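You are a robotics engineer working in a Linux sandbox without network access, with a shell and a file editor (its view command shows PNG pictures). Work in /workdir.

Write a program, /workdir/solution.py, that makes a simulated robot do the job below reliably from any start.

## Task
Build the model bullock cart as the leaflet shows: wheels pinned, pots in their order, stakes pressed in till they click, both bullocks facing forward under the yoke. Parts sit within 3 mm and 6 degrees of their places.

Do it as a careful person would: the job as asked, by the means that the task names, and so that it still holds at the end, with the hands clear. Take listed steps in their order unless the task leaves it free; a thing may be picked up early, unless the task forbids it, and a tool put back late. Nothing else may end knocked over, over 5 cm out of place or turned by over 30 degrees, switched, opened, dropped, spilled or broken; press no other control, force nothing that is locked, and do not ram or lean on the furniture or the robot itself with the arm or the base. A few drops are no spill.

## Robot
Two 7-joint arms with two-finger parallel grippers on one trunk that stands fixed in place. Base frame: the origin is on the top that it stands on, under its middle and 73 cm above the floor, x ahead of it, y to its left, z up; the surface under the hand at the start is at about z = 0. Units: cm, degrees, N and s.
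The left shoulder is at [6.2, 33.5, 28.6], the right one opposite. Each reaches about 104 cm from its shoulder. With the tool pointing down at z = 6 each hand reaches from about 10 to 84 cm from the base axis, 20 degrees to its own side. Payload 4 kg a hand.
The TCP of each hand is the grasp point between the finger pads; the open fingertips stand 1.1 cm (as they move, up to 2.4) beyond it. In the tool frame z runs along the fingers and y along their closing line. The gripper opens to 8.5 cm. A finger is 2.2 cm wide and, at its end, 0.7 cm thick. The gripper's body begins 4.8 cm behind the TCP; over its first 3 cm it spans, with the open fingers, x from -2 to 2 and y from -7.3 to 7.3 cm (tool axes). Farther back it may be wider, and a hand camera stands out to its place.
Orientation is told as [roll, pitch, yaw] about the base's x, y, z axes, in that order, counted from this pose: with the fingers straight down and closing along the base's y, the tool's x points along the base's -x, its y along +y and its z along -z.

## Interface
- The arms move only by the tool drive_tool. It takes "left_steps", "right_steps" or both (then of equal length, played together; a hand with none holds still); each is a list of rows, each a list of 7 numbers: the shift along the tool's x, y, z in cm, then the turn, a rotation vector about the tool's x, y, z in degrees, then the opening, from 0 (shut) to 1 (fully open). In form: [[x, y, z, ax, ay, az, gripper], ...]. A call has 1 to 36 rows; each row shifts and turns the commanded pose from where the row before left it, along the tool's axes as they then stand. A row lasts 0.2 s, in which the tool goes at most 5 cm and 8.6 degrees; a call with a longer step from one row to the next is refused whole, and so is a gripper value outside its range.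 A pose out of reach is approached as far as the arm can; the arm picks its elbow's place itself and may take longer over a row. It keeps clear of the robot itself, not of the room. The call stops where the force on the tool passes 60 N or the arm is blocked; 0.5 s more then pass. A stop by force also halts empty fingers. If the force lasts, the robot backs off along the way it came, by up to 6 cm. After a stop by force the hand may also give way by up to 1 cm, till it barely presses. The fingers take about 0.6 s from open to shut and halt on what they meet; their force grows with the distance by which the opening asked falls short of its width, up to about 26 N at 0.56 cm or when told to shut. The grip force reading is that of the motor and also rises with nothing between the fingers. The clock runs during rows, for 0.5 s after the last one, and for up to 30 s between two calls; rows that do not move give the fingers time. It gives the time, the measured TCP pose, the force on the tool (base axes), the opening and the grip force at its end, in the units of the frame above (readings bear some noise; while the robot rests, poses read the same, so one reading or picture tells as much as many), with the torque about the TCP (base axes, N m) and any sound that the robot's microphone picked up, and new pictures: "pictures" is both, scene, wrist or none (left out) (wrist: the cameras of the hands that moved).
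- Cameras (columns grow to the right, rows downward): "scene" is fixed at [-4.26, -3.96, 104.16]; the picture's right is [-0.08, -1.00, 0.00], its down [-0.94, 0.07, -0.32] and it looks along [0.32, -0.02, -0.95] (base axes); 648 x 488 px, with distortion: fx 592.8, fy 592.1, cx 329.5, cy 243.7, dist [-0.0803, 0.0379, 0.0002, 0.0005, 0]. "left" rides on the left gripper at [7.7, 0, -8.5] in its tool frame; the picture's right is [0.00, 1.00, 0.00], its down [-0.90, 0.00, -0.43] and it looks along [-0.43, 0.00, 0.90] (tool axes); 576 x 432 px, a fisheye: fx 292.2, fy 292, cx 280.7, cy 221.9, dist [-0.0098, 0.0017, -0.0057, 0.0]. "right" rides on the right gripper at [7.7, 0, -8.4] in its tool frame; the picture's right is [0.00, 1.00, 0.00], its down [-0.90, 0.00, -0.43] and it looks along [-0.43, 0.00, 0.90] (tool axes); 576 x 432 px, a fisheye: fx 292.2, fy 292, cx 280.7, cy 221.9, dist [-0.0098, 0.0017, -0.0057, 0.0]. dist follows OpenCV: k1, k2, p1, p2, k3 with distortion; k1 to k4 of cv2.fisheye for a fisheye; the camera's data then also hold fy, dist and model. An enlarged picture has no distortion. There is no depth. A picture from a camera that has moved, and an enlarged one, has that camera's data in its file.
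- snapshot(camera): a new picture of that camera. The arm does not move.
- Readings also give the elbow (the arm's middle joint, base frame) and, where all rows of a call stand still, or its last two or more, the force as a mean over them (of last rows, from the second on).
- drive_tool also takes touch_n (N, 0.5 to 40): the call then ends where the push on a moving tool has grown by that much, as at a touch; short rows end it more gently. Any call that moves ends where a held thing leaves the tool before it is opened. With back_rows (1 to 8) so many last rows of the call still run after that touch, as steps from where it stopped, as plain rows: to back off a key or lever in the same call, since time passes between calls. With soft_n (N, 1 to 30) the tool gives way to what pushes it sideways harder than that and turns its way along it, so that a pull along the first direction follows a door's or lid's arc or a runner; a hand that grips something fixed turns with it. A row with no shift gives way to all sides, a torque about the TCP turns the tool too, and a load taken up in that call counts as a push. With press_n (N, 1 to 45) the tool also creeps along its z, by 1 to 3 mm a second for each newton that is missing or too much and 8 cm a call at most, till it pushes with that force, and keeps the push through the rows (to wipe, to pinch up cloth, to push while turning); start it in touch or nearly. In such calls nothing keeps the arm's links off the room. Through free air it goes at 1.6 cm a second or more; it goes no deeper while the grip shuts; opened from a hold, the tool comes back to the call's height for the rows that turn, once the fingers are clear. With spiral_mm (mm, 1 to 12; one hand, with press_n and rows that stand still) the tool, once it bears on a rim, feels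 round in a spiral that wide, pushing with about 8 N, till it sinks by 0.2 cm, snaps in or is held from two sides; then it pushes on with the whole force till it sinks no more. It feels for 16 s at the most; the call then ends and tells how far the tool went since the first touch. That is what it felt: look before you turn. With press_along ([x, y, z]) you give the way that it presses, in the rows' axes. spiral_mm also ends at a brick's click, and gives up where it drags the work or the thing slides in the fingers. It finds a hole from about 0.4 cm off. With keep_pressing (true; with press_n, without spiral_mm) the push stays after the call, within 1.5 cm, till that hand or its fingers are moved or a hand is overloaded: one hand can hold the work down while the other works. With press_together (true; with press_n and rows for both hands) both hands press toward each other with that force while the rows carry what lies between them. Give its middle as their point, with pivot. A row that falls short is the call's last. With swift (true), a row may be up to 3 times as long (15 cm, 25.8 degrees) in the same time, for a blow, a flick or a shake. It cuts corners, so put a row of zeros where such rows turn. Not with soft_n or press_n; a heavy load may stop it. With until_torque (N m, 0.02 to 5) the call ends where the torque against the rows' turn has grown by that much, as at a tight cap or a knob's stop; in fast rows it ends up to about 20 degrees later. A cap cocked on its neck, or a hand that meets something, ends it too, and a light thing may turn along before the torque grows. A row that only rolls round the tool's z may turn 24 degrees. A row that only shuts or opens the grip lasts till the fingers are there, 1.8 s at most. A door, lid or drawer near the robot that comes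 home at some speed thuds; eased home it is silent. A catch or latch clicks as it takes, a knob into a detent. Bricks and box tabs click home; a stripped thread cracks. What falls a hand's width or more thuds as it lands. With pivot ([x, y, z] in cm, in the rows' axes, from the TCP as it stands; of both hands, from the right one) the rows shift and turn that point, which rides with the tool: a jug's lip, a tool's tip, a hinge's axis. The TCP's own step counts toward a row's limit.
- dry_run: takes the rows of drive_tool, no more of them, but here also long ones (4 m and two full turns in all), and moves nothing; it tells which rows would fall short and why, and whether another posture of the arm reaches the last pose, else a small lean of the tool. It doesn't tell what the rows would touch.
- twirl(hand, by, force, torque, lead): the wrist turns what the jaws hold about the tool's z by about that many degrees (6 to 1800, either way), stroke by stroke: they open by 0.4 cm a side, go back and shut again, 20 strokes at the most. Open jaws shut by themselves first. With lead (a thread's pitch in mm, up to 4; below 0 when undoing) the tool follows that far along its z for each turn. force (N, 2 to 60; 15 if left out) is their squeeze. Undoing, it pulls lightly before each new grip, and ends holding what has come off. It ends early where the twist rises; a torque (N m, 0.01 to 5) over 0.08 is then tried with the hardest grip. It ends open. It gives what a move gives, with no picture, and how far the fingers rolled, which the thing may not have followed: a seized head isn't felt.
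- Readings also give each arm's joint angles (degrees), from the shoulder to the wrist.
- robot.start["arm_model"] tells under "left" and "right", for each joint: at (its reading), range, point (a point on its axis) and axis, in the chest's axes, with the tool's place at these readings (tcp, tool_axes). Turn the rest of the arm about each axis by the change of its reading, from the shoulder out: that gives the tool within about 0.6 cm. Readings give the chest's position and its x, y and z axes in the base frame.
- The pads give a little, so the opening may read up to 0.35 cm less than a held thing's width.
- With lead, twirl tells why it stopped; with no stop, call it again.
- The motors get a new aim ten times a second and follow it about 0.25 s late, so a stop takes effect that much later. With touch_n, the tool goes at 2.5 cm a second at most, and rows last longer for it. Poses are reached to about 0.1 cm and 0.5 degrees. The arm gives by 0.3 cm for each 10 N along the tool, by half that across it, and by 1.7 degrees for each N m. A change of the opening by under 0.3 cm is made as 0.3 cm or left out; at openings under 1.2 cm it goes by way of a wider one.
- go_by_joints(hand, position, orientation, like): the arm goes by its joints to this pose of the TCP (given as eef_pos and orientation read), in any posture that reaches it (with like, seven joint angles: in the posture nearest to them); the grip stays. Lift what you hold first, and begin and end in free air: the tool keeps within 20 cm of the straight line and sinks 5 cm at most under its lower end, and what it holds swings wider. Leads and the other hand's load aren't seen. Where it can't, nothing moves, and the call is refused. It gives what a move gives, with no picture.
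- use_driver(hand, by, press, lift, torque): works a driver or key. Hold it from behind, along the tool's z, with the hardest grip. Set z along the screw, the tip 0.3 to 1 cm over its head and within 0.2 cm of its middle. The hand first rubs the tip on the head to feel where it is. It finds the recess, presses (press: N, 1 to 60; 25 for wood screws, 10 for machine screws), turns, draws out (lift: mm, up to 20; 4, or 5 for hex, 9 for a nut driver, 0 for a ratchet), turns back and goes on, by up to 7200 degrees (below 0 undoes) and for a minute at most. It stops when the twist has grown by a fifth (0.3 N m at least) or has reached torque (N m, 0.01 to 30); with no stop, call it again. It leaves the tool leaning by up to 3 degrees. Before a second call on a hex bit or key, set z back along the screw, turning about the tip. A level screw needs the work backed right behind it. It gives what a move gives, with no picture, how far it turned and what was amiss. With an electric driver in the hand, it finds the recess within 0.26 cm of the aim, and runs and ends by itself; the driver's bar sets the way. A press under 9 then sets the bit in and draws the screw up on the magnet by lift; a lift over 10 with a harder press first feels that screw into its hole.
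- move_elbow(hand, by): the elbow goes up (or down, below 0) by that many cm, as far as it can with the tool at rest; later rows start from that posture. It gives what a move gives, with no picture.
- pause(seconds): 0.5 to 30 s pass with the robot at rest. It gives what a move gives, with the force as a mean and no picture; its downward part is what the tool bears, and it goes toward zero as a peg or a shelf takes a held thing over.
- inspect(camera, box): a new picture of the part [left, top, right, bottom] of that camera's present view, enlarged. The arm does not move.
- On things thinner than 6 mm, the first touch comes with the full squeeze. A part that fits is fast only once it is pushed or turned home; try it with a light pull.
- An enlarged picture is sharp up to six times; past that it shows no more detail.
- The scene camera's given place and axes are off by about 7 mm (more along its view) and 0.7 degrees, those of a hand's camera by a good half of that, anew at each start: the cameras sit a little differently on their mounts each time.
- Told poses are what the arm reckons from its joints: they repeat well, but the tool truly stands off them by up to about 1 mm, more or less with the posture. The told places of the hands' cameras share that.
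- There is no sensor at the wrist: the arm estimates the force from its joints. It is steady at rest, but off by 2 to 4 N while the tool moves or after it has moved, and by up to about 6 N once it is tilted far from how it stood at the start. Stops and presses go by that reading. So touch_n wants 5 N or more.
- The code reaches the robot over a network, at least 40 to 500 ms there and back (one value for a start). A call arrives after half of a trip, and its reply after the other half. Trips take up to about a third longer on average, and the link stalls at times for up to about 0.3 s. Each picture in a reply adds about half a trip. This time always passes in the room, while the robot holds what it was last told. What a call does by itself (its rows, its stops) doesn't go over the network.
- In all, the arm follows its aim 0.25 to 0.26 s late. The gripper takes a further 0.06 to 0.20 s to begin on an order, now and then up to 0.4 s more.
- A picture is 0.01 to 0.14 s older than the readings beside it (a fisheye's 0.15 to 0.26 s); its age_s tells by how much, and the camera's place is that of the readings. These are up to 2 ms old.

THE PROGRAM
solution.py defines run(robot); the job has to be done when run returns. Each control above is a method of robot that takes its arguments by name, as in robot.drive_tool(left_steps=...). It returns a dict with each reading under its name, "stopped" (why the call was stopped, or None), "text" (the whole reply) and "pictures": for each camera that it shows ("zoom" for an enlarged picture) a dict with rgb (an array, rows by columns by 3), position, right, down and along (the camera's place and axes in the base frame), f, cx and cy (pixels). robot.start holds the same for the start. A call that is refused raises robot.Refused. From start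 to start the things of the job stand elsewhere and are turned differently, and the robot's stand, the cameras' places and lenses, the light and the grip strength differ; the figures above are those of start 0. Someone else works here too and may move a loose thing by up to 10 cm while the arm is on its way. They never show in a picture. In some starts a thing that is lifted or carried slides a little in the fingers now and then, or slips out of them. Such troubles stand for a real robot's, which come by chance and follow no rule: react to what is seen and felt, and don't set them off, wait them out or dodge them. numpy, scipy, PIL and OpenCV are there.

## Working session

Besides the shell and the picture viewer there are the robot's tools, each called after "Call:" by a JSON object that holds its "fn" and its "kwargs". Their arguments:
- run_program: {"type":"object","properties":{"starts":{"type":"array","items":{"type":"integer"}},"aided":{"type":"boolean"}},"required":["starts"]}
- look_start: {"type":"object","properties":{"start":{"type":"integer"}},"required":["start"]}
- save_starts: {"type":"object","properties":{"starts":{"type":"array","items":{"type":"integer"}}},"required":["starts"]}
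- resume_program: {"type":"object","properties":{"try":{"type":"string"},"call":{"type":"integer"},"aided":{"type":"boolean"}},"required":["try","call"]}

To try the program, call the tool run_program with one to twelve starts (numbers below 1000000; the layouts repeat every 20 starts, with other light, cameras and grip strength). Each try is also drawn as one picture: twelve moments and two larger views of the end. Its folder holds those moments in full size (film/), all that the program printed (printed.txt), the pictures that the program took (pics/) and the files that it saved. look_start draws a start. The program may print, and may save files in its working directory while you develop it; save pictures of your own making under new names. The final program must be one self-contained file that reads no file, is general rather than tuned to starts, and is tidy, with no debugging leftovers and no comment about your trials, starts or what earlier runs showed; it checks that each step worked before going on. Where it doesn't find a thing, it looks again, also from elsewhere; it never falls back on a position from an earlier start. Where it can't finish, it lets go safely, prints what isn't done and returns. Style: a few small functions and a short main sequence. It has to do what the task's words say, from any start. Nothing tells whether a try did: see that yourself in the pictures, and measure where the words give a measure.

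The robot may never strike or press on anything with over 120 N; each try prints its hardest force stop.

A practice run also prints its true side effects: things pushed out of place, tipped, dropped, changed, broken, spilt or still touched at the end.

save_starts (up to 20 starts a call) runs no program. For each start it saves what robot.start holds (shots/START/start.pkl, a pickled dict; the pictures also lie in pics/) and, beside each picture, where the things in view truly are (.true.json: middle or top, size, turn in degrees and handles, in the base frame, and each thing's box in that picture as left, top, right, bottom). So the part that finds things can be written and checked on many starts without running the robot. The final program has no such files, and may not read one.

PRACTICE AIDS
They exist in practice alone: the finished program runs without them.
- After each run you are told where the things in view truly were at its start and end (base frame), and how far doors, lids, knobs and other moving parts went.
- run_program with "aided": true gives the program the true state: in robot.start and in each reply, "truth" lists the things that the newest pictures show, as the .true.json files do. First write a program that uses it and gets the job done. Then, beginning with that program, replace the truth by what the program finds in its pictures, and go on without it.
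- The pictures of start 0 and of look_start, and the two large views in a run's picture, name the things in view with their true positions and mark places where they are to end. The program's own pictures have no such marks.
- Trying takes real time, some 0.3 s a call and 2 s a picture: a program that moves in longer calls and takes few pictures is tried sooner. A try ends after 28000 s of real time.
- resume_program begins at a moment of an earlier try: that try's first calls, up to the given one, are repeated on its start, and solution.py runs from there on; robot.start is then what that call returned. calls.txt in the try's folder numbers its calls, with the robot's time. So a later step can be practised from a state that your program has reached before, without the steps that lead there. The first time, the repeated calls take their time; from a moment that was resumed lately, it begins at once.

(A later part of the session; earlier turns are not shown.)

```bash
cd /workdir; ls; wc -l src/*; cat build.sh; cat dev/mk.py; cat dev/wrap.py
```

```text
__pycache__
build.sh
dev
pics
runs
shots
solution.py
src
start0
v
   68 src/a_head.py
  144 src/b_shape.py
  119 src/c_parts.py
  112 src/d_kinds.py
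  164 src/e_view.py
  102 src/f_find.py
  154 src/g_arm.py
  215 src/h_plan.py
  195 src/i_site.py
  322 src/j_work.py
 1595 total
#!/bin/bash
cd /workdir; cat src/[a-z]_*.py "$@" > solution.py; python3 -m py_compile solution.py && wc -l solution.py
# usage: mk.py [key=value ...] [from=run:tag[:index]]   builds a dev solution.py
import sys,pickle,base64,glob,subprocess
cfg={}
def states(run):
    f=open(sorted(glob.glob(f'/workdir/runs/{run}*/states.pkl'))[-1],'rb'); out=[]
    while True:
        try: out.append(pickle.load(f))
        except EOFError: return out
for a in sys.argv[1:]:
    k,v=a.split('=',1)
    if k=='from':
        run,call=v.split(':'); s=[s for s in states(run) if str(s['call'])==call or s['tag']==call.replace('_',' ')][0]
        cfg['state']=s; cfg['offset']=s['call']; print('resume',run,s['tag'],'call',s['call'])
    else: cfg[k]=eval(v)
open('/tmp/cfg.py','w').write('\n\nimport pickle as _p, base64 as _b\n_CFG = _p.loads(_b.b64decode(%r))\n'%base64.b64encode(pickle.dumps(cfg)))
subprocess.run(['/workdir/build.sh','/tmp/cfg.py','/workdir/dev/wrap.py'])


# ---- development wrapper (not part of the final program)
import pickle as _pk, time as _time, traceback as _tb
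np.set_printoptions(precision=2, suppress=True, linewidth=200)
class _Spy:
    def __init__(s, robot):
        s._r = robot; s.start = robot.start; s.Refused = robot.Refused; s.n = 0; s.ids = {}; s.truth = robot.start.get('truth')
        s.f = open('replies.pkl', 'wb'); _pk.dump(dict(robot.start), s.f)
    def __getattr__(s, name):
        def call(**a):
            r = getattr(s._r, name)(**a); s.n += 1
            _pk.dump((name, a, dict(r)), s.f); s.f.flush()
            if r.get('truth'): s.truth = r['truth']
            for p in (r.get('pictures') or {}).values(): s.ids[id(p)] = s.n
            side = 'left' if 'left_steps' in a else 'right' if 'right_steps' in a else a.get('hand') or a.get('camera')
            heard = [l for l in r['text'].splitlines() if l.startswith('heard')]
            if name == 'drive_tool':
                o = {k: v for k, v in a.items() if not k.endswith('steps')}
                _log(f"   #{s.n} {side[0]} {len(a[side+'_steps'])}r", o or '', np.array(r[side+'_eef_pos']), np.array(r[side+'_orientation']), 'F', np.array(r[side+'_ft_force']), 'w', r[side+'_width'], (r['stopped'] or '')[:60], *heard)
            else: _log(f"   #{s.n} {name} {side}", r.get('stopped') or '', *heard)
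            return r
        return call
_LOG = []
def _log(*a):
    if not _LOG: _LOG.append(open('log.txt', 'w'))
    print(*a, file=_LOG[0], flush=True)
def _wrap(name, show):
    f = globals()[name]
    def g(*a, **k):
        r = f(*a, **k); show(r, *a, **k); return r
    globals()[name] = g
_FITS = []
def _show_fit(r, views, thing, blocks, *a, **k):
    if _QUIET: return
    _log(f"  fit {thing.kind.name} mark {r[0]:.2f} at", r[1].pose[:3, 3], 'step', step_between(thing.pose, r[1].pose))
    if not _FITS: _FITS.append(open('fits.pkl', 'wb'))
    _pk.dump(dict(call=_SPY[0].n, kind=thing.kind.name, views=[(_SPY[0].ids.get(id(v.picture)), v.tool, v.pose, v.width, v.tint) for v in views], before=thing.pose, after=r[1].pose, mark=r[0],
                  extra=[b.corners for b in thing.extra.blocks], blocks=[np.float32(b.corners) for b in blocks], args=a), _FITS[0]); _FITS[0].flush()
_wrap('fit', _show_fit)
_QUIET = []
_CFG = globals().get('_CFG', {})
_fit1 = fit
_MARKS = []
def fit(*a, **k):
    r = _fit1(*a, **k); _MARKS.append((round(float(r[0]), 2), r[1].pose[:3, 3].round(1).tolist())); return r
_find0 = Survey.find
def _find(self, rests, count, *a, **k):
    _QUIET.append(1); t = _time.time(); _MARKS.clear(); r = _find0(self, rests, count, *a, **k); _QUIET.pop()
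    _log('  find', rests[0].kind.name, len(rests), 'got', [(x.pose[:3, 3].round(1).tolist(), x.pose[:3, 2].round(2).tolist()) for x in r][:2], 'marks', [m for m, _ in sorted(_MARKS, reverse=True)[:8]], '%.1fs' % (_time.time() - t)); return r
Survey.find = _find
def _timed(name, show):
    f = globals()[name]
    def g(*a, **k):
        t = _time.time(); r = f(*a, **k); _log('  ' + name, show(r), '%.1fs' % (_time.time() - t)); return r
    globals()[name] = g
_way = lambda w: '%.2f %s w%.2f' % (w.price, w.hand.side[0], w.grip.width) if w.hand else 'none'
_timed('direct_way', _way); _timed('rescue_way', _way); _timed('handover', lambda r: _way(r[0]) + ' %s' % (r[1][:3, 3] if r[1] is not None else '')); _timed('read_pot_order', str)
_SEATS, _NOW = [], {}
_KINDS = {k.name: k for k in KIT}
def _save(site, tag):
    s = dict(tag=tag, call=_SPY[0].n + _CFG.get('offset', 0), hands=[(h.mount, h.tint, h.opening, h.span, h.origin, h.mishaps, h.load and (h.load.kind.name, h.load.pose)) for h in site.hands],
             busy=site.busy and site.busy.side, cart=site.cart.pose, leaflet=site.leaflet.pose, fixed=[b.corners for b in site.fixed],
             loose=[(t.kind.name, t.pose, bool(t.extra.blocks)) for t in site.loose], built=[_SEATS.index(x) for x in site.built], unsure=site.unsure, lost_at=site.lost_at,
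             arm_model=_SPY[0].start['arm_model'], lens={k: {**v, 'rgb': v['rgb'].shape} for k, v in _SPY[0].start['pictures'].items()})
    with open('states.pkl', 'ab') as f: _pk.dump(s, f)
def _restore(robot, s):
    robot.start = dict(robot.start); robot.start['arm_model'] = s['arm_model']
    robot.start['pictures'] = {k: {**v, 'rgb': np.zeros(v['rgb'], np.uint8)} for k, v in s['lens'].items()}
    site = Site(robot)
    for h, v in zip(site.hands, s['hands']):
        h.mount, h.tint, h.opening, h.span, h.origin, h.mishaps, load = v
        h.load = load and Thing(_KINDS[load[0]], load[1])
        if h.side == s['busy']: site.busy = h
    site.cart, site.leaflet, site.fixed = Thing(CART, s['cart']), Thing(LEAFLET, s['leaflet']), [Block(c) for c in s['fixed']]
    site.loose = [Thing(_KINDS[n], p, _KINDS[n].rack if r else Shape()) for n, p, r in s['loose']]
    for h in site.hands: h.border = site.middle[1]; h.goal = h.pose
    seats = seats_for(('orange', 'purple', 'teal')); _SEATS[:] = seats
    site.record([seats[i] for i in s['built']]); site.unsure, site.lost_at = s['unsure'], s['lost_at']
    return site, seats
class _Stop(Exception): pass
_fill0 = fill
def fill(site, seat):
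    i = _SEATS.index(seat)
    if i > _CFG.get('stop', 99): raise _Stop('stopped before seat %d' % i)
    _NOW['seat'] = i; _save(site, 'fill %d' % i)
    _log('== fill', i, seat.kind.name, seat.pose[:3, 3], 'call', _SPY[0].n)
    try: return _fill0(site, seat)
    except Trouble as e:
        _log('!! trouble', i, e, 'call', _SPY[0].n, [f.name for f in _tb.extract_tb(e.__traceback__)][2:6]); raise
_free0 = free_hands
def free_hands(site):
    if site.unsure: _save(site, 'free')
    _log('== free', 'call', _SPY[0].n); return _free0(site)
_build0 = build
def build(site, seats):
    _SEATS[:] = seats
    while True:
        try: return _build0(site, _SEATS if not _CFG.get('skip') else [s for s in seats if s not in _NOW.get('skipped', [])])
        except Trouble as e:
            if not _CFG.get('skip') or len(_NOW.get('skipped', [])) > 3: raise
            _log('!! SKIPPED', _NOW['seat'], e); site.unsure = True
            _NOW.setdefault('skipped', []).extend(s for s in seats if s.kind is seats[_NOW['seat']].kind and s not in site.built)
_up0 = set_upright
def set_upright(site, seat, limit): return _up0(site, seat, _CFG.get('limit', limit))
_hover0 = Site.hover
def _hover(self, hand, goal):
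    i = _NOW.get('seat')
    if hand.load and i in _CFG.get('drops', ()) and i not in _NOW.setdefault('dropped', []):
        _NOW['dropped'].append(i)
        if 'rng' not in _NOW: _NOW['rng'] = np.random.default_rng(int(abs(self.cart.pose[0, 3]) * 1000) + _CFG.get('seed', 0))
        path = route(hand, goal, self.blocks() + self.other(hand).blocks, 4); hand.move(path[0])
        k = int(_NOW['rng'].uniform(0.0, 1.0) * len(path)); poses = (path + [path[-1]] * 3)[:k + 3][:36]
        rows = [[*map(float, step_between(np.eye(4), inverse(a) @ b)), 0.0 if j < len(poses) - 3 else (hand.span + 1.2) / 8.5] for j, (a, b) in enumerate(zip([hand.pose] + poses, poses))]
        _log('!! test drop', i, k, len(path)); hand.order('drive_tool', **{hand.side + '_steps': rows}); hand.open_to(0)
    return _hover0(self, hand, goal)
Site.hover = _hover
_run0, _SPY = run, []
def print(*a, file=None, **k):
    import builtins
    if file is None: _log('>>', *a)
    if file is not None or not str(a[0]).startswith('Trying') or not _CFG.get('drops'): builtins.print(*a, file=file, **k)
def run(robot):
    _SPY[:] = [_Spy(robot)]
    try:
        if 'state' in _CFG:
            site, seats = _restore(_SPY[0], _CFG['state']); build(site, seats); free_hands(site)
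        else: _run0(_SPY[0])
    except Exception:
        _log(_tb.format_exc()); print(_tb.format_exc().splitlines()[-1])
    _SPY[0].snapshot(camera='scene')
```

```bash
cd /workdir; cat src/j_work.py
```

```text
# ---------------------------------------------------------------- the work

UNMOVED, SLID, OFFERED = (0.1, 0.02, 0.004, 0.3, 0.1, 0.3), (0.3, 0.02, 0.3, 0.7, 6, 0.7), (0.15, 0.15, 0.15, 2, 2, 2)


@dataclass(eq=False)
class Seat:
    """A part's place, in the cart's frame."""
    kind: Kind
    pose: np.ndarray


def seats_for(pot_order):
    """All places, in the order of the leaflet's steps."""
    return ([Seat(WHEEL, shift(0, side * WHEEL_Y, AXLE_Z) @ turn(X, -90 * side)) for side in SIDES]
            + [Seat(PIN, shift(0, side * PIN_Y, AXLE_Z + 0.6)) for side in SIDES]
            + [Seat(POTS[paint], shift(x, 0, DECK_Z - 0.8)) for paint, x in zip(pot_order, WELL_XS)]
            + [Seat(STAKE, shift(x, side * STAKE_Y, DECK_Z)) for side in SIDES for x in STAKE_XS]
            + [Seat(RAIL, shift(0, side * STAKE_Y, DECK_Z + 3.3)) for side in SIDES]
            + [Seat(BULLOCK, shift(BULLOCK_X, side * BULLOCK_Y, BOARD_Z)) for side in SIDES]
            + [Seat(YOKE, shift(YOKE_X, 0, POLE_Z) @ turn(Z, 90))])


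def choose(site, seat):
    """Which part to take for a seat, and in what way. A stray part comes first, then the farthest one."""
    things = sorted((thing for thing in site.loose if thing.kind is seat.kind), key=lambda thing: -thing.pose[0, 3])
    if len(things) + sum(done.kind is seat.kind for done in site.built) < KIT[seat.kind]:
        things = [site.seek(seat.kind, site.lost_at)]
        site.loose += things
    best, chosen = Way(), None
    for planner, enough in ((direct_way, 1.2), (rescue_way, 3.5)):
        for thing in things:
            if best.price > enough:
                way = planner(site.hands, thing, site.home(seat), site.blocks(thing))
                if way.price < best.price:
                    best, chosen = way, thing
    if chosen is None:
        raise Trouble(f"there is no way to take the {seat.kind.name}")
    return chosen, best


def close_in(hand, goal, grip, name):
    """Brings the open jaws around a thing, feeling for anything in their way."""
    hand.move(grip.backed(goal, 2))
    if hand.move(goal, stride=0.5, touch_n=9):
        if np.linalg.norm(hand.pose[:3, 3] - goal[:3, 3]) > 0.4:
            raise Trouble(f"the fingers met something beside the {name}")
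        hand.move(grip.backed(hand.pose, 0.3))


def shut_on(hand, thing, grip):
    """Shuts the jaws, which draw the thing onto their middle, and notes where it then sits between them."""
    hand.open_to(0)
    if abs(hand.width - grip.width) > min(0.4, grip.width / 2):
        hand.open_to(grip.width + PLAY)
        raise Trouble(f"the jaws did not shut on the {thing.kind.name}")
    off_centre = step_between(inverse(grip.pose), inverse(hand.pose) @ thing.pose)
    hand.load, hand.span = Thing(thing.kind, nudged(inverse(grip.pose), off_centre * [1, 0, 1, 0, 1, 0])), grip.width


def grasp(hand, thing, grip, blocks, leeway):
    """From a little way off: looks at the thing, closes in, sees that it is still there and takes it."""
    mark, thing = refit([hand.look()], thing, blocks, leeway)
    if mark > 0.15:
        close_in(hand, thing.pose @ grip.pose, grip, thing.kind.name)
        mark, seen = refit([hand.look()], thing, blocks, leeway)
        if mark > 0.12 and np.linalg.norm(step_between(thing.pose, seen.pose)[:3]) < 0.5:
            return shut_on(hand, thing, grip)
    raise Trouble(f"the {thing.kind.name} is not where it was")


def check_load(site, hand):
    """Fits the held thing to an enlarged picture: it may have slid or turned between the pads."""
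    load, to_tool = hand.load, inverse(hand.pose)
    view = hand.look(placed(hand.held.pose, load.kind.shape.corners()))
    views = [View(view.picture, np.eye(4), hand.mount, view.width, view.tint)]
    blocks = [block.at(to_tool) for block in site.cart.blocks]
    mark, hand.load = fit(views, load, blocks, UNMOVED, 0.15)
    for slide in (0, 0.3, 0.6):
        guess = replace(load, pose=shift(*(-slide * view.tool[2, :3] * [1, 0, 1])) @ load.pose)
        better, slid = fit(views, guess, blocks, SLID, 0.3)
        if better > 1.15 * mark:
            mark, hand.load = better / 1.15, slid


def grip_of(hand):
    return Grip(inverse(hand.load.pose), hand.span)


def pass_over(site, giver, seat):
    """Hands the held part to the other hand, which takes it so that it can go into its seat. Returns that hand."""
    taker = site.other(giver)
    way, place = handover(giver, taker, seat.kind, grip_of(giver), site.home(seat), site.blocks())
    if place is None:
        raise Trouble(f"the {seat.kind.name} cannot be handed over")
    site.go(giver, place @ grip_of(giver).pose)
    check_load(site, giver)
    site.busy, taker.opening = None, way.grip.width + PLAY
    site.go(taker, way.grip.backed(giver.held.pose @ way.grip.pose, 5))
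    grasp(taker, giver.held, way.grip, hand_blocks(giver.pose, giver.width), OFFERED)
    giver.load, taker.origin = None, frame(giver.origin[:3, 3], taker.pose[:3, :3])
    giver.open_to(giver.span + RELEASE)
    giver.move(giver.pose @ shift(z=-6), stride=1.0)
    site.busy = giver
    site.park(giver)
    check_load(site, taker)
    return taker


def fetch(site, seat):
    """Picks up a part for the seat. Returns the hand that holds it, ready to go in."""
    thing, way = choose(site, seat)
    hand, grip = way.hand, way.grip
    hand.opening = grip.width + PLAY
    site.go(hand, grip.backed(thing.pose @ grip.pose, 5))
    site.loose.remove(thing)
    grasp(hand, thing, grip, site.blocks(), AT_REST)
    hand.origin = hand.pose
    hand.move(grip.backed(hand.pose, 4), stride=1.0)
    check_load(site, hand)
    if grip.slant or setting(hand, seat.kind, site.home(seat), grip_of(hand), site.blocks()).price == np.inf:
        return pass_over(site, hand, seat)
    return hand


def insert(site, hand, seat):
    """Carries the held part to its seat and slides it in; where it meets the rim, it tries a little aside."""
    kind = seat.kind
    twin = setting(hand, kind, site.home(seat), grip_of(hand), site.blocks()).grip.pose @ hand.load.pose

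    def tool(gap, aside=np.eye(4)):
        return site.home(seat) @ aside @ shift(z=gap) @ twin @ inverse(hand.load.pose)

    def gap():
        return (inverse(site.home(seat)) @ hand.held.pose @ inverse(twin))[2, 3]

    def see_cart():
        return site.check_cart([hand.look()], hand.held.blocks)

    def approach():
        site.hover(hand, shift(z=2) @ tool(kind.entry + 0.5))
        check_load(site, hand)
        if not see_cart():
            site.find_cart([hand])
            site.hover(hand, tool(kind.entry + 0.5))

    approach()
    for attempt in range(9):
        aside = turn(Z, 137 * attempt) @ shift(0.16 * (attempt > 2)) @ turn(Z, -137 * attempt)
        hand.move(tool(kind.entry + 0.5), stride=1.5)
        check_load(site, hand)
        if not see_cart():
            approach()
            hand.move(tool(kind.entry + 0.5), stride=1.5)
        hand.move(tool(kind.entry + 0.2, aside))
        hand.move(tool(kind.entry - 0.8 if kind is WHEEL else -0.1, aside), stride=0.25, touch_n=8)
        if kind is WHEEL:
            see_cart()
        if 0.15 < gap() < kind.entry - 0.4:
            hand.move(tool(-0.1, aside), stride=0.25, touch_n=12)
        if gap() < 0.25:
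            return
    hand.move(tool(kind.entry + 0.5), stride=1.5)
    raise Trouble(f"the {kind.name} does not go in")


def seen_in(site, hand, seat, leeway=SEATED):
    """The pose of a part that stands in its seat, by an enlarged picture."""
    site.check_cart([hand.look()], Thing(seat.kind, site.home(seat)).blocks)
    part = Thing(seat.kind, site.home(seat))
    mark, seen = refit([hand.look(placed(part.pose, seat.kind.shape.corners()))], part, site.blocks(), leeway)
    if mark < 0.1:
        raise Trouble(f"the {seat.kind.name} is not seen in its place")
    return seen.pose


def let_go(site, hand, seat):
    """Opens the jaws, draws back and returns whether the part sits right."""
    hand.load = None
    hand.open_to(hand.span + RELEASE)
    error = seen_in(site, hand, seat)[:3, 3] - site.home(seat)[:3, 3]
    hand.move(shift(z=5) @ hand.pose, stride=1.5)
    return np.linalg.norm(error) < 0.3


def set_upright(site, seat, limit):
    """A linchpin topples across the axle till its shank meets the hole's wall: the less, the nearer it stood to
    the hole's middle. While it leans by more than the limit, the jaws stand it there anew."""
    head = PIN.pinches[0][1]
    base = site.home(seat) @ shift(z=0.1) @ turn(Z, -90 * np.sign(seat.pose[1, 3])) @ FINGERS_DOWN
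    tools = [base @ turn(Y, lean) @ shift(0.55, 0, -fingertip_z(head)) for lean in (0, -7, -15)]
    hand, tool = site.pick(site.hands, tools, lambda at: [(shift(z=z) @ at, head + PLAY, NOTHING) for z in (0, 3)])
    if hand is None:
        return
    hand.opening, across, bias = head + PLAY, tool[:3, 1], 0.0
    site.go(hand, shift(z=2) @ tool)
    hand.move(tool)
    for _ in range(20):
        pin = seen_in(site, hand, seat, TOPPLED)
        lean = np.degrees(pin[:3, 2] @ across)
        if abs(lean) < limit:
            break
        bias -= 0.012 * np.sign(lean)
        middle = placed(pin, (0, 0, -1.2)) @ across + 0.082 * np.sign(lean) + bias
        for _ in range(8):
            if abs(middle - hand.pose[:3, 3] @ across) > 0.02:
                hand.move(tool @ shift(y=middle - tool[:3, 3] @ across))
        hand.open_to(head + 0.04)
        hand.open_to(head + PLAY)
    hand.move(shift(z=5) @ hand.pose, stride=1.5)


def press_home(site, hand, seat):
    """Presses a stake down with a fingertip, in small steps that keep it over the stake, until it clicks."""
    top = site.home(seat) @ shift(z=4.6 + fingertip_z(0))
    tools = [top @ spin @ FINGERS_DOWN @ shift(y=0.25) for spin in SPINS]
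    hand, tool = site.pick([hand], tools, lambda at: [(shift(z=z) @ at, 0, NOTHING) for z in (0, 3)])
    if hand is None:
        return
    hand.open_to(0)
    site.go(hand, shift(z=0.6) @ tool)
    hand.move(shift(z=-0.3) @ tool, stride=0.25, touch_n=8)

    def bear(depth):
        hand.move(shift(z=hand.pose[2, 3] - tool[2, 3] - depth) @ tool)

    while "snap" not in hand.heard and hand.push < 48 and hand.pose[2, 3] > tool[2, 3] - 0.5:
        bear(0.2)
    while hand.push > 12:
        bear(-0.3)
    hand.move(shift(z=5) @ tool, stride=1.5)


def fill(site, seat):
    """Builds one part in, and takes it anew for as long as it does not sit right."""
    hand = fetch(site, seat)
    hand.heard = ""
    for _ in range(3):
        insert(site, hand, seat)
        part, grip, goal = hand.held, grip_of(hand), hand.pose
        seated = let_go(site, hand, seat)
        if seat.kind is PIN and seated:
            set_upright(site, seat, 4.8)
        if seat.kind is STAKE and seated and "snap" not in hand.heard:
            press_home(site, hand, seat)
        if "snap" in hand.heard if seat.kind is STAKE else seated:
            return site.record(site.built + [seat])
        hand.opening = grip.width + PLAY
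        site.go(hand, shift(z=4) @ goal)
        close_in(hand, goal, grip, seat.kind.name)
        shut_on(hand, part, grip)
        hand.move(shift(*site.home(seat)[:3, 2] * (seat.kind.entry + 0.5)) @ hand.pose, stride=0.5)
    raise Trouble(f"the {seat.kind.name} does not sit right")


def free_hands(site):
    """Draws the hands back from the work, and puts what they hold down where it came from."""
    for hand in sorted(site.hands, key=lambda hand: hand.load is not None):
        if hand.load:
            site.go(hand, shift(z=4) @ hand.origin)
            hand.move(shift(z=-1) @ hand.origin, stride=0.5, touch_n=7)
            hand.load = None
            hand.open_to(hand.span + PLAY)
        if hand is site.busy:
            hand.move(hand.pose @ shift(z=-5), stride=1.5)
            site.park(hand)


def look_over(site):
    """Checks the finished model. The clicks of the stakes may have shaken the linchpins."""
    for seat in site.built:
        if seat.kind is PIN:
            set_upright(site, seat, 5.7)
    site.review()


def build(site, seats):
    """Fills the seats in order. After a mishap it frees the hands, looks the model over and tries again."""
    mishaps = Counter()
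    while True:
        seat = next((seat for seat in seats if seat not in site.built), None)
        try:
            if site.unsure:
                free_hands(site)
                site.review()
                site.unsure = False
            elif seat:
                fill(site, seat)
                for hand in site.hands:
                    hand.mishaps.clear()
            else:
                look_over(site)
                if len(site.built) == len(seats):
                    return
                raise Trouble("a part has left its place")
        except Trouble as trouble:
            print(f"Trying again: {trouble}.")
            mishaps[seat] += 1
            if mishaps[seat] > 5:
                raise
            if site.busy and not site.unsure:
                site.busy.mishaps.append(site.busy.goal)
                site.lost_at = site.busy.pose[:3, 3]
            site.unsure = True


def run(robot):
    site, seats = Site(robot), []
    try:
        site.first_look()
        site.take_stock([view for hand in site.hands for view in site.calibrate(hand)])
        seats = seats_for(site.read_leaflet())
        build(site, seats)
    except Trouble as trouble:
        left = ", ".join(seat.kind.name for seat in seats if seat not in site.built) or "all parts"
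        print(f"Not finished: {trouble}. Not built in: {left}.")
    try:
        free_hands(site)
    except Trouble as trouble:
        print(f"The hands could not be cleared: {trouble}.")
```

```bash
cd /workdir; cat src/i_site.py
```

```text
# ---------------------------------------------------------------- the work place

ON_TABLE, SEATED, TOPPLED = (0.4, 0.4, 0.03, 0.15, 0.15, 2), (0.1, 0.1, 0.05, 3, 3, 3), (0.15, 0.15, 0.05, 15, 15, 3)


def downward(x, y, z, heading=0.0):
    return shift(x, y, z) @ turn(Z, heading) @ FINGERS_DOWN


class Site:
    """The two hands, and what is known of the things around them."""

    def __init__(self, robot):
        readings = dict(robot.start)
        self.hands = [Hand(robot, side, readings) for side in ("left", "right")]
        self.busy = None                                # the hand that is out over the work
        self.cart = self.leaflet = None
        self.fixed, self.loose, self.built = list(ROOM), [], []
        self.unsure, self.lost_at = False, self.middle  # whether something has just gone wrong, and where

    @property
    def middle(self):
        return placed(self.cart.pose, (8.5, 0, 0)) if self.cart else np.array([30.0, 0, 0])

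    def blocks(self, *but):
        things = [thing for thing in (self.cart, self.leaflet, *self.loose) if thing and thing not in but]
        return self.fixed + [block for thing in things for block in thing.blocks]

    def other(self, hand):
        return self.hands[hand is self.hands[0]]

    def home(self, seat):
        return self.cart.pose @ seat.pose

    def model(self, seats):
        """The cart with the parts of these seats on it."""
        parts = (seat.kind.shape.plain(0.5 if seat.kind is STAKE else 0.2).at(seat.pose) for seat in seats)
        return replace(self.cart, extra=together(parts))

    def record(self, seats):
        self.built, self.cart = seats, self.model(seats)

    def hover(self, hand, goal):
        """Takes the hand to a safe height over the goal, with the other hand out of the way."""
        if self.busy not in (None, hand):
            self.park(self.busy)
        self.busy, hand.goal = hand, goal
        path = route(hand, goal, self.blocks() + self.other(hand).blocks, 4 if hand.load else 10.5)
        hand.move(path[0])
        hand.move(*path[1:])

    def go(self, hand, goal):
        self.hover(hand, goal)
        hand.move(goal)

    def park(self, hand):
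        self.hover(hand, downward(29, hand.border + 38 * hand.sign, 45, 180))
        self.busy = None

    def pick(self, hands, tools, stations):
        """The hand that can best take one of these tool poses, and that pose; or (None, None)."""
        options = [(*stance(hand, tools, stations, self.blocks()), hand) for hand in hands]
        _, k, hand = min(options, key=lambda option: option[0] + 0.7 * (option[2] is not self.busy))
        return (None, None) if k is None else (hand, tools[k])

    def view_from(self, hands, tools, watched=NOTHING):
        """A picture from the best of these tool poses, in a list that is empty if no hand can get there."""
        hand, tool = self.pick(hands, tools, lambda at: [(at, FULL_WIDTH, watched)])
        if hand is None:
            return []
        hand.opening = hand.opening if hand.load else FULL_WIDTH
        self.go(hand, tool)
        return [hand.look()]

    def views_of(self, point, headings=(0, 120, 240), hands=None):
        """Pictures of a place from several sides."""
        return [view for heading in headings for view in self.view_from(hands or self.hands, [
            shift(*point) @ turn(Z, heading + aside) @ turn(Y, lean) @ downward(-3, 0, distance)
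            for distance in (16, 23) for aside in (0, -30, 30) for lean in (0, -20, 20)], np.array([point]))]

    def first_look(self):
        """Finds the cart and the leaflet from high above, and each camera's colour cast from the bare wood."""
        views = []
        for x, spread in ((38, 26), (30, 18), (42, 34)):
            for hand in self.hands:
                hand.move(shift(z=max(34 - hand.pose[2, 3], 0)) @ hand.pose)
                hand.swing(shift(x, spread * hand.sign - 8, 35) @ turn(Y, 14) @ FINGERS_DOWN)
                views.append(hand.look())
                hand.tint = views[-1].tint = np.median(views[-1].rgb[30:230, 130:450], axis=(0, 1))
            survey = Survey(views)
            found = survey.find(CART.rests(), 1, []) + survey.find(LEAFLET.rests(), 1, [])
            if len(found) == 2:
                self.cart, self.leaflet = found
                self.hands[0].border = self.hands[1].border = self.middle[1]
                return
        raise Trouble("the cart and its leaflet are not both in sight")

    def calibrate(self, hand):
        """Finds how the camera sits on the hand, from the finger pads and three views of the cart."""
        x, y = self.cart.pose[:2, 3]
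        views = [view for dx, dy, heading in ((-5, 0, 180), (0, 5, 90), (3, 0, 0))
                 for view in self.view_from([hand], [downward(x + dx, y + dy, z, heading) for z in (20, 26)])]
        sights = [(view, CART.shape, hiders_for(view, [])) for view in views] + [(views[0], gripper_shape(hand.width), [])]

        def relate(x):
            mount, cart = nudged(hand.mount, x[:6]), nudged(self.cart.pose, x[6:12])
            tools = [nudged(view.tool, error) for view, error in zip(views, x[12:].reshape(-1, 6))]
            return [(tool @ mount, cart) for tool in tools] + [(mount, np.eye(4))]

        leeway, guess = [0.4] * 6 + [1, 1, 0.01, 0.1, 0.1, 3] + [0.045] * 6 * len(views), self.cart.pose
        for widest in (1.2, 2.0, 0.8, 1.6, 3.0):
            hand.mount = MOUNT
            for count, reach in ((len(views), widest), (len(views), 0.6), (len(sights), 0.25)):
                x, agreement = align(sights[:count], relate, leeway, reach)
                hand.mount, self.cart.pose = nudged(hand.mount, x[:6]), nudged(self.cart.pose, x[6:12])
            if agreement > 0.75 and np.abs(x[12:]).max() < 0.15:
                return [View(view.picture, view.tool, hand.mount, view.width, view.tint) for view in views]
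            if agreement < 0.5:
                self.cart.pose = guess
        raise Trouble(f"the {hand.side} camera could not be calibrated")

    def take_stock(self, views):
        """Finds the loose parts, their racks, and the trays on either side of the cart."""
        x, y, _ = self.middle
        for hand, (dx, dy) in itertools.product(self.hands[::-1], ((-5, 22), (3, 30), (-5, 38))):
            views += self.view_from([hand], [downward(x + dx, y + hand.sign * dy, 24, h) for h in range(0, 360, 45)])
        survey = Survey(views)
        self.leaflet, = survey.find(LEAFLET.rests(), 1, []) or [self.leaflet]
        for kind, count in KIT.items():
            self.loose += survey.find(kind.rests()[:1], count, self.blocks())
        racks = [thing.extra.at(thing.pose).corners() for thing in self.loose if thing.extra.blocks]
        self.fixed += [Block(np.vstack([near for near in racks if np.abs(near.mean(0) - rack.mean(0)).max() < 5
                                        and abs(near.max(0)[2] - rack.max(0)[2]) < 0.2])) for rack in racks]
        for side in SIDES:
            points = [placed(thing.pose, thing.shape.corners()) for thing in self.loose if (thing.pose[1, 3] - y) * side > 0]
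            if len(points) > 4:
                middle, size, heading = cv2.minAreaRect(np.float32(np.vstack(points)[:, :2]))
                guess = Thing(TRAY, shift(*middle) @ turn(Z, heading + 90 * (size[0] < size[1])))
                tray = fit(views, guess, self.blocks())[1]
                bound = box((-20, 120), (-5, 5), (0, 100)).at(shift(y=tray.pose[1, 3] + 29 * side))
                self.fixed += tray.blocks + bound.blocks

    def read_leaflet(self):
        """The order of the pots, from rear to front."""
        for y, heading in ((-7, 0), (-7, 40), (7, 0), (0, -40)):
            for view in self.views_of(placed(self.leaflet.pose @ LEAFLET_SLOPE, (5, y, 0.2)), [heading]):
                if order := read_pot_order(view, self.leaflet):
                    return order
        raise Trouble("the order of the pots cannot be read from the leaflet")

    def check_cart(self, views, hiders=()):
        """Fits the cart to these views anew. Returns whether it was seen about where it stood."""
        x, y = self.cart.pose[:2, 3]
        heading = np.degrees(np.arctan2(self.cart.pose[1, 0], self.cart.pose[0, 0]))
        level = replace(self.cart, pose=shift(x, y) @ turn(Z, heading))
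        mark, cart = fit(views, level, self.blocks(self.cart) + list(hiders), ON_TABLE, 0.3)
        self.cart = cart if mark > 0.45 else self.cart
        return mark > 0.45

    def find_cart(self, hands):
        """Looks at the cart from all sides, and searches for it if it has been moved. Returns the views."""
        views = []
        for x in (0, 15):
            views += self.views_of(placed(self.cart.pose, (x, 0, DECK_Z)), hands=hands)
        if not self.check_cart(views):
            self.cart, = Survey(views).find([replace(self.cart, pose=np.eye(4))], 1, []) or [self.cart]
            if not self.check_cart(views):
                raise Trouble("the cart is not in sight")
        return views

    def review(self):
        """Looks the model over, and strikes from the record each part that is not seen in its place."""
        views = self.find_cart(self.hands)

        def in_place(seat):
            blocks = self.blocks(self.cart) + self.model([other for other in self.built if other is not seat]).blocks
            return fit(views, Thing(seat.kind, self.home(seat)), blocks, SEATED, 0.3)[0] > 0.05

        self.record([seat for seat in self.built if in_place(seat)])

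    def seek(self, kind, near):
        """Searches for a stray part: around the place where it was last, then all over the table."""
        spots = [np.array([x, self.middle[1] + y]) for x in (19, 39) for y in range(-40, 41, 20)]
        for spot in [near[:2]] + sorted(spots, key=lambda spot: np.linalg.norm(spot - near[:2])):
            for _ in range(3):
                views = self.views_of((*spot, 3))
                found = Survey(views).find(kind.rests(), 1, self.blocks()) if len(views) > 1 else []
                if not found:
                    break
                spot, before = found[0].coat[:, :2].mean(0), spot
                if np.linalg.norm(spot - before) < 5:
                    return found[0]
        raise Trouble(f"a {kind.name} is nowhere to be seen")
```

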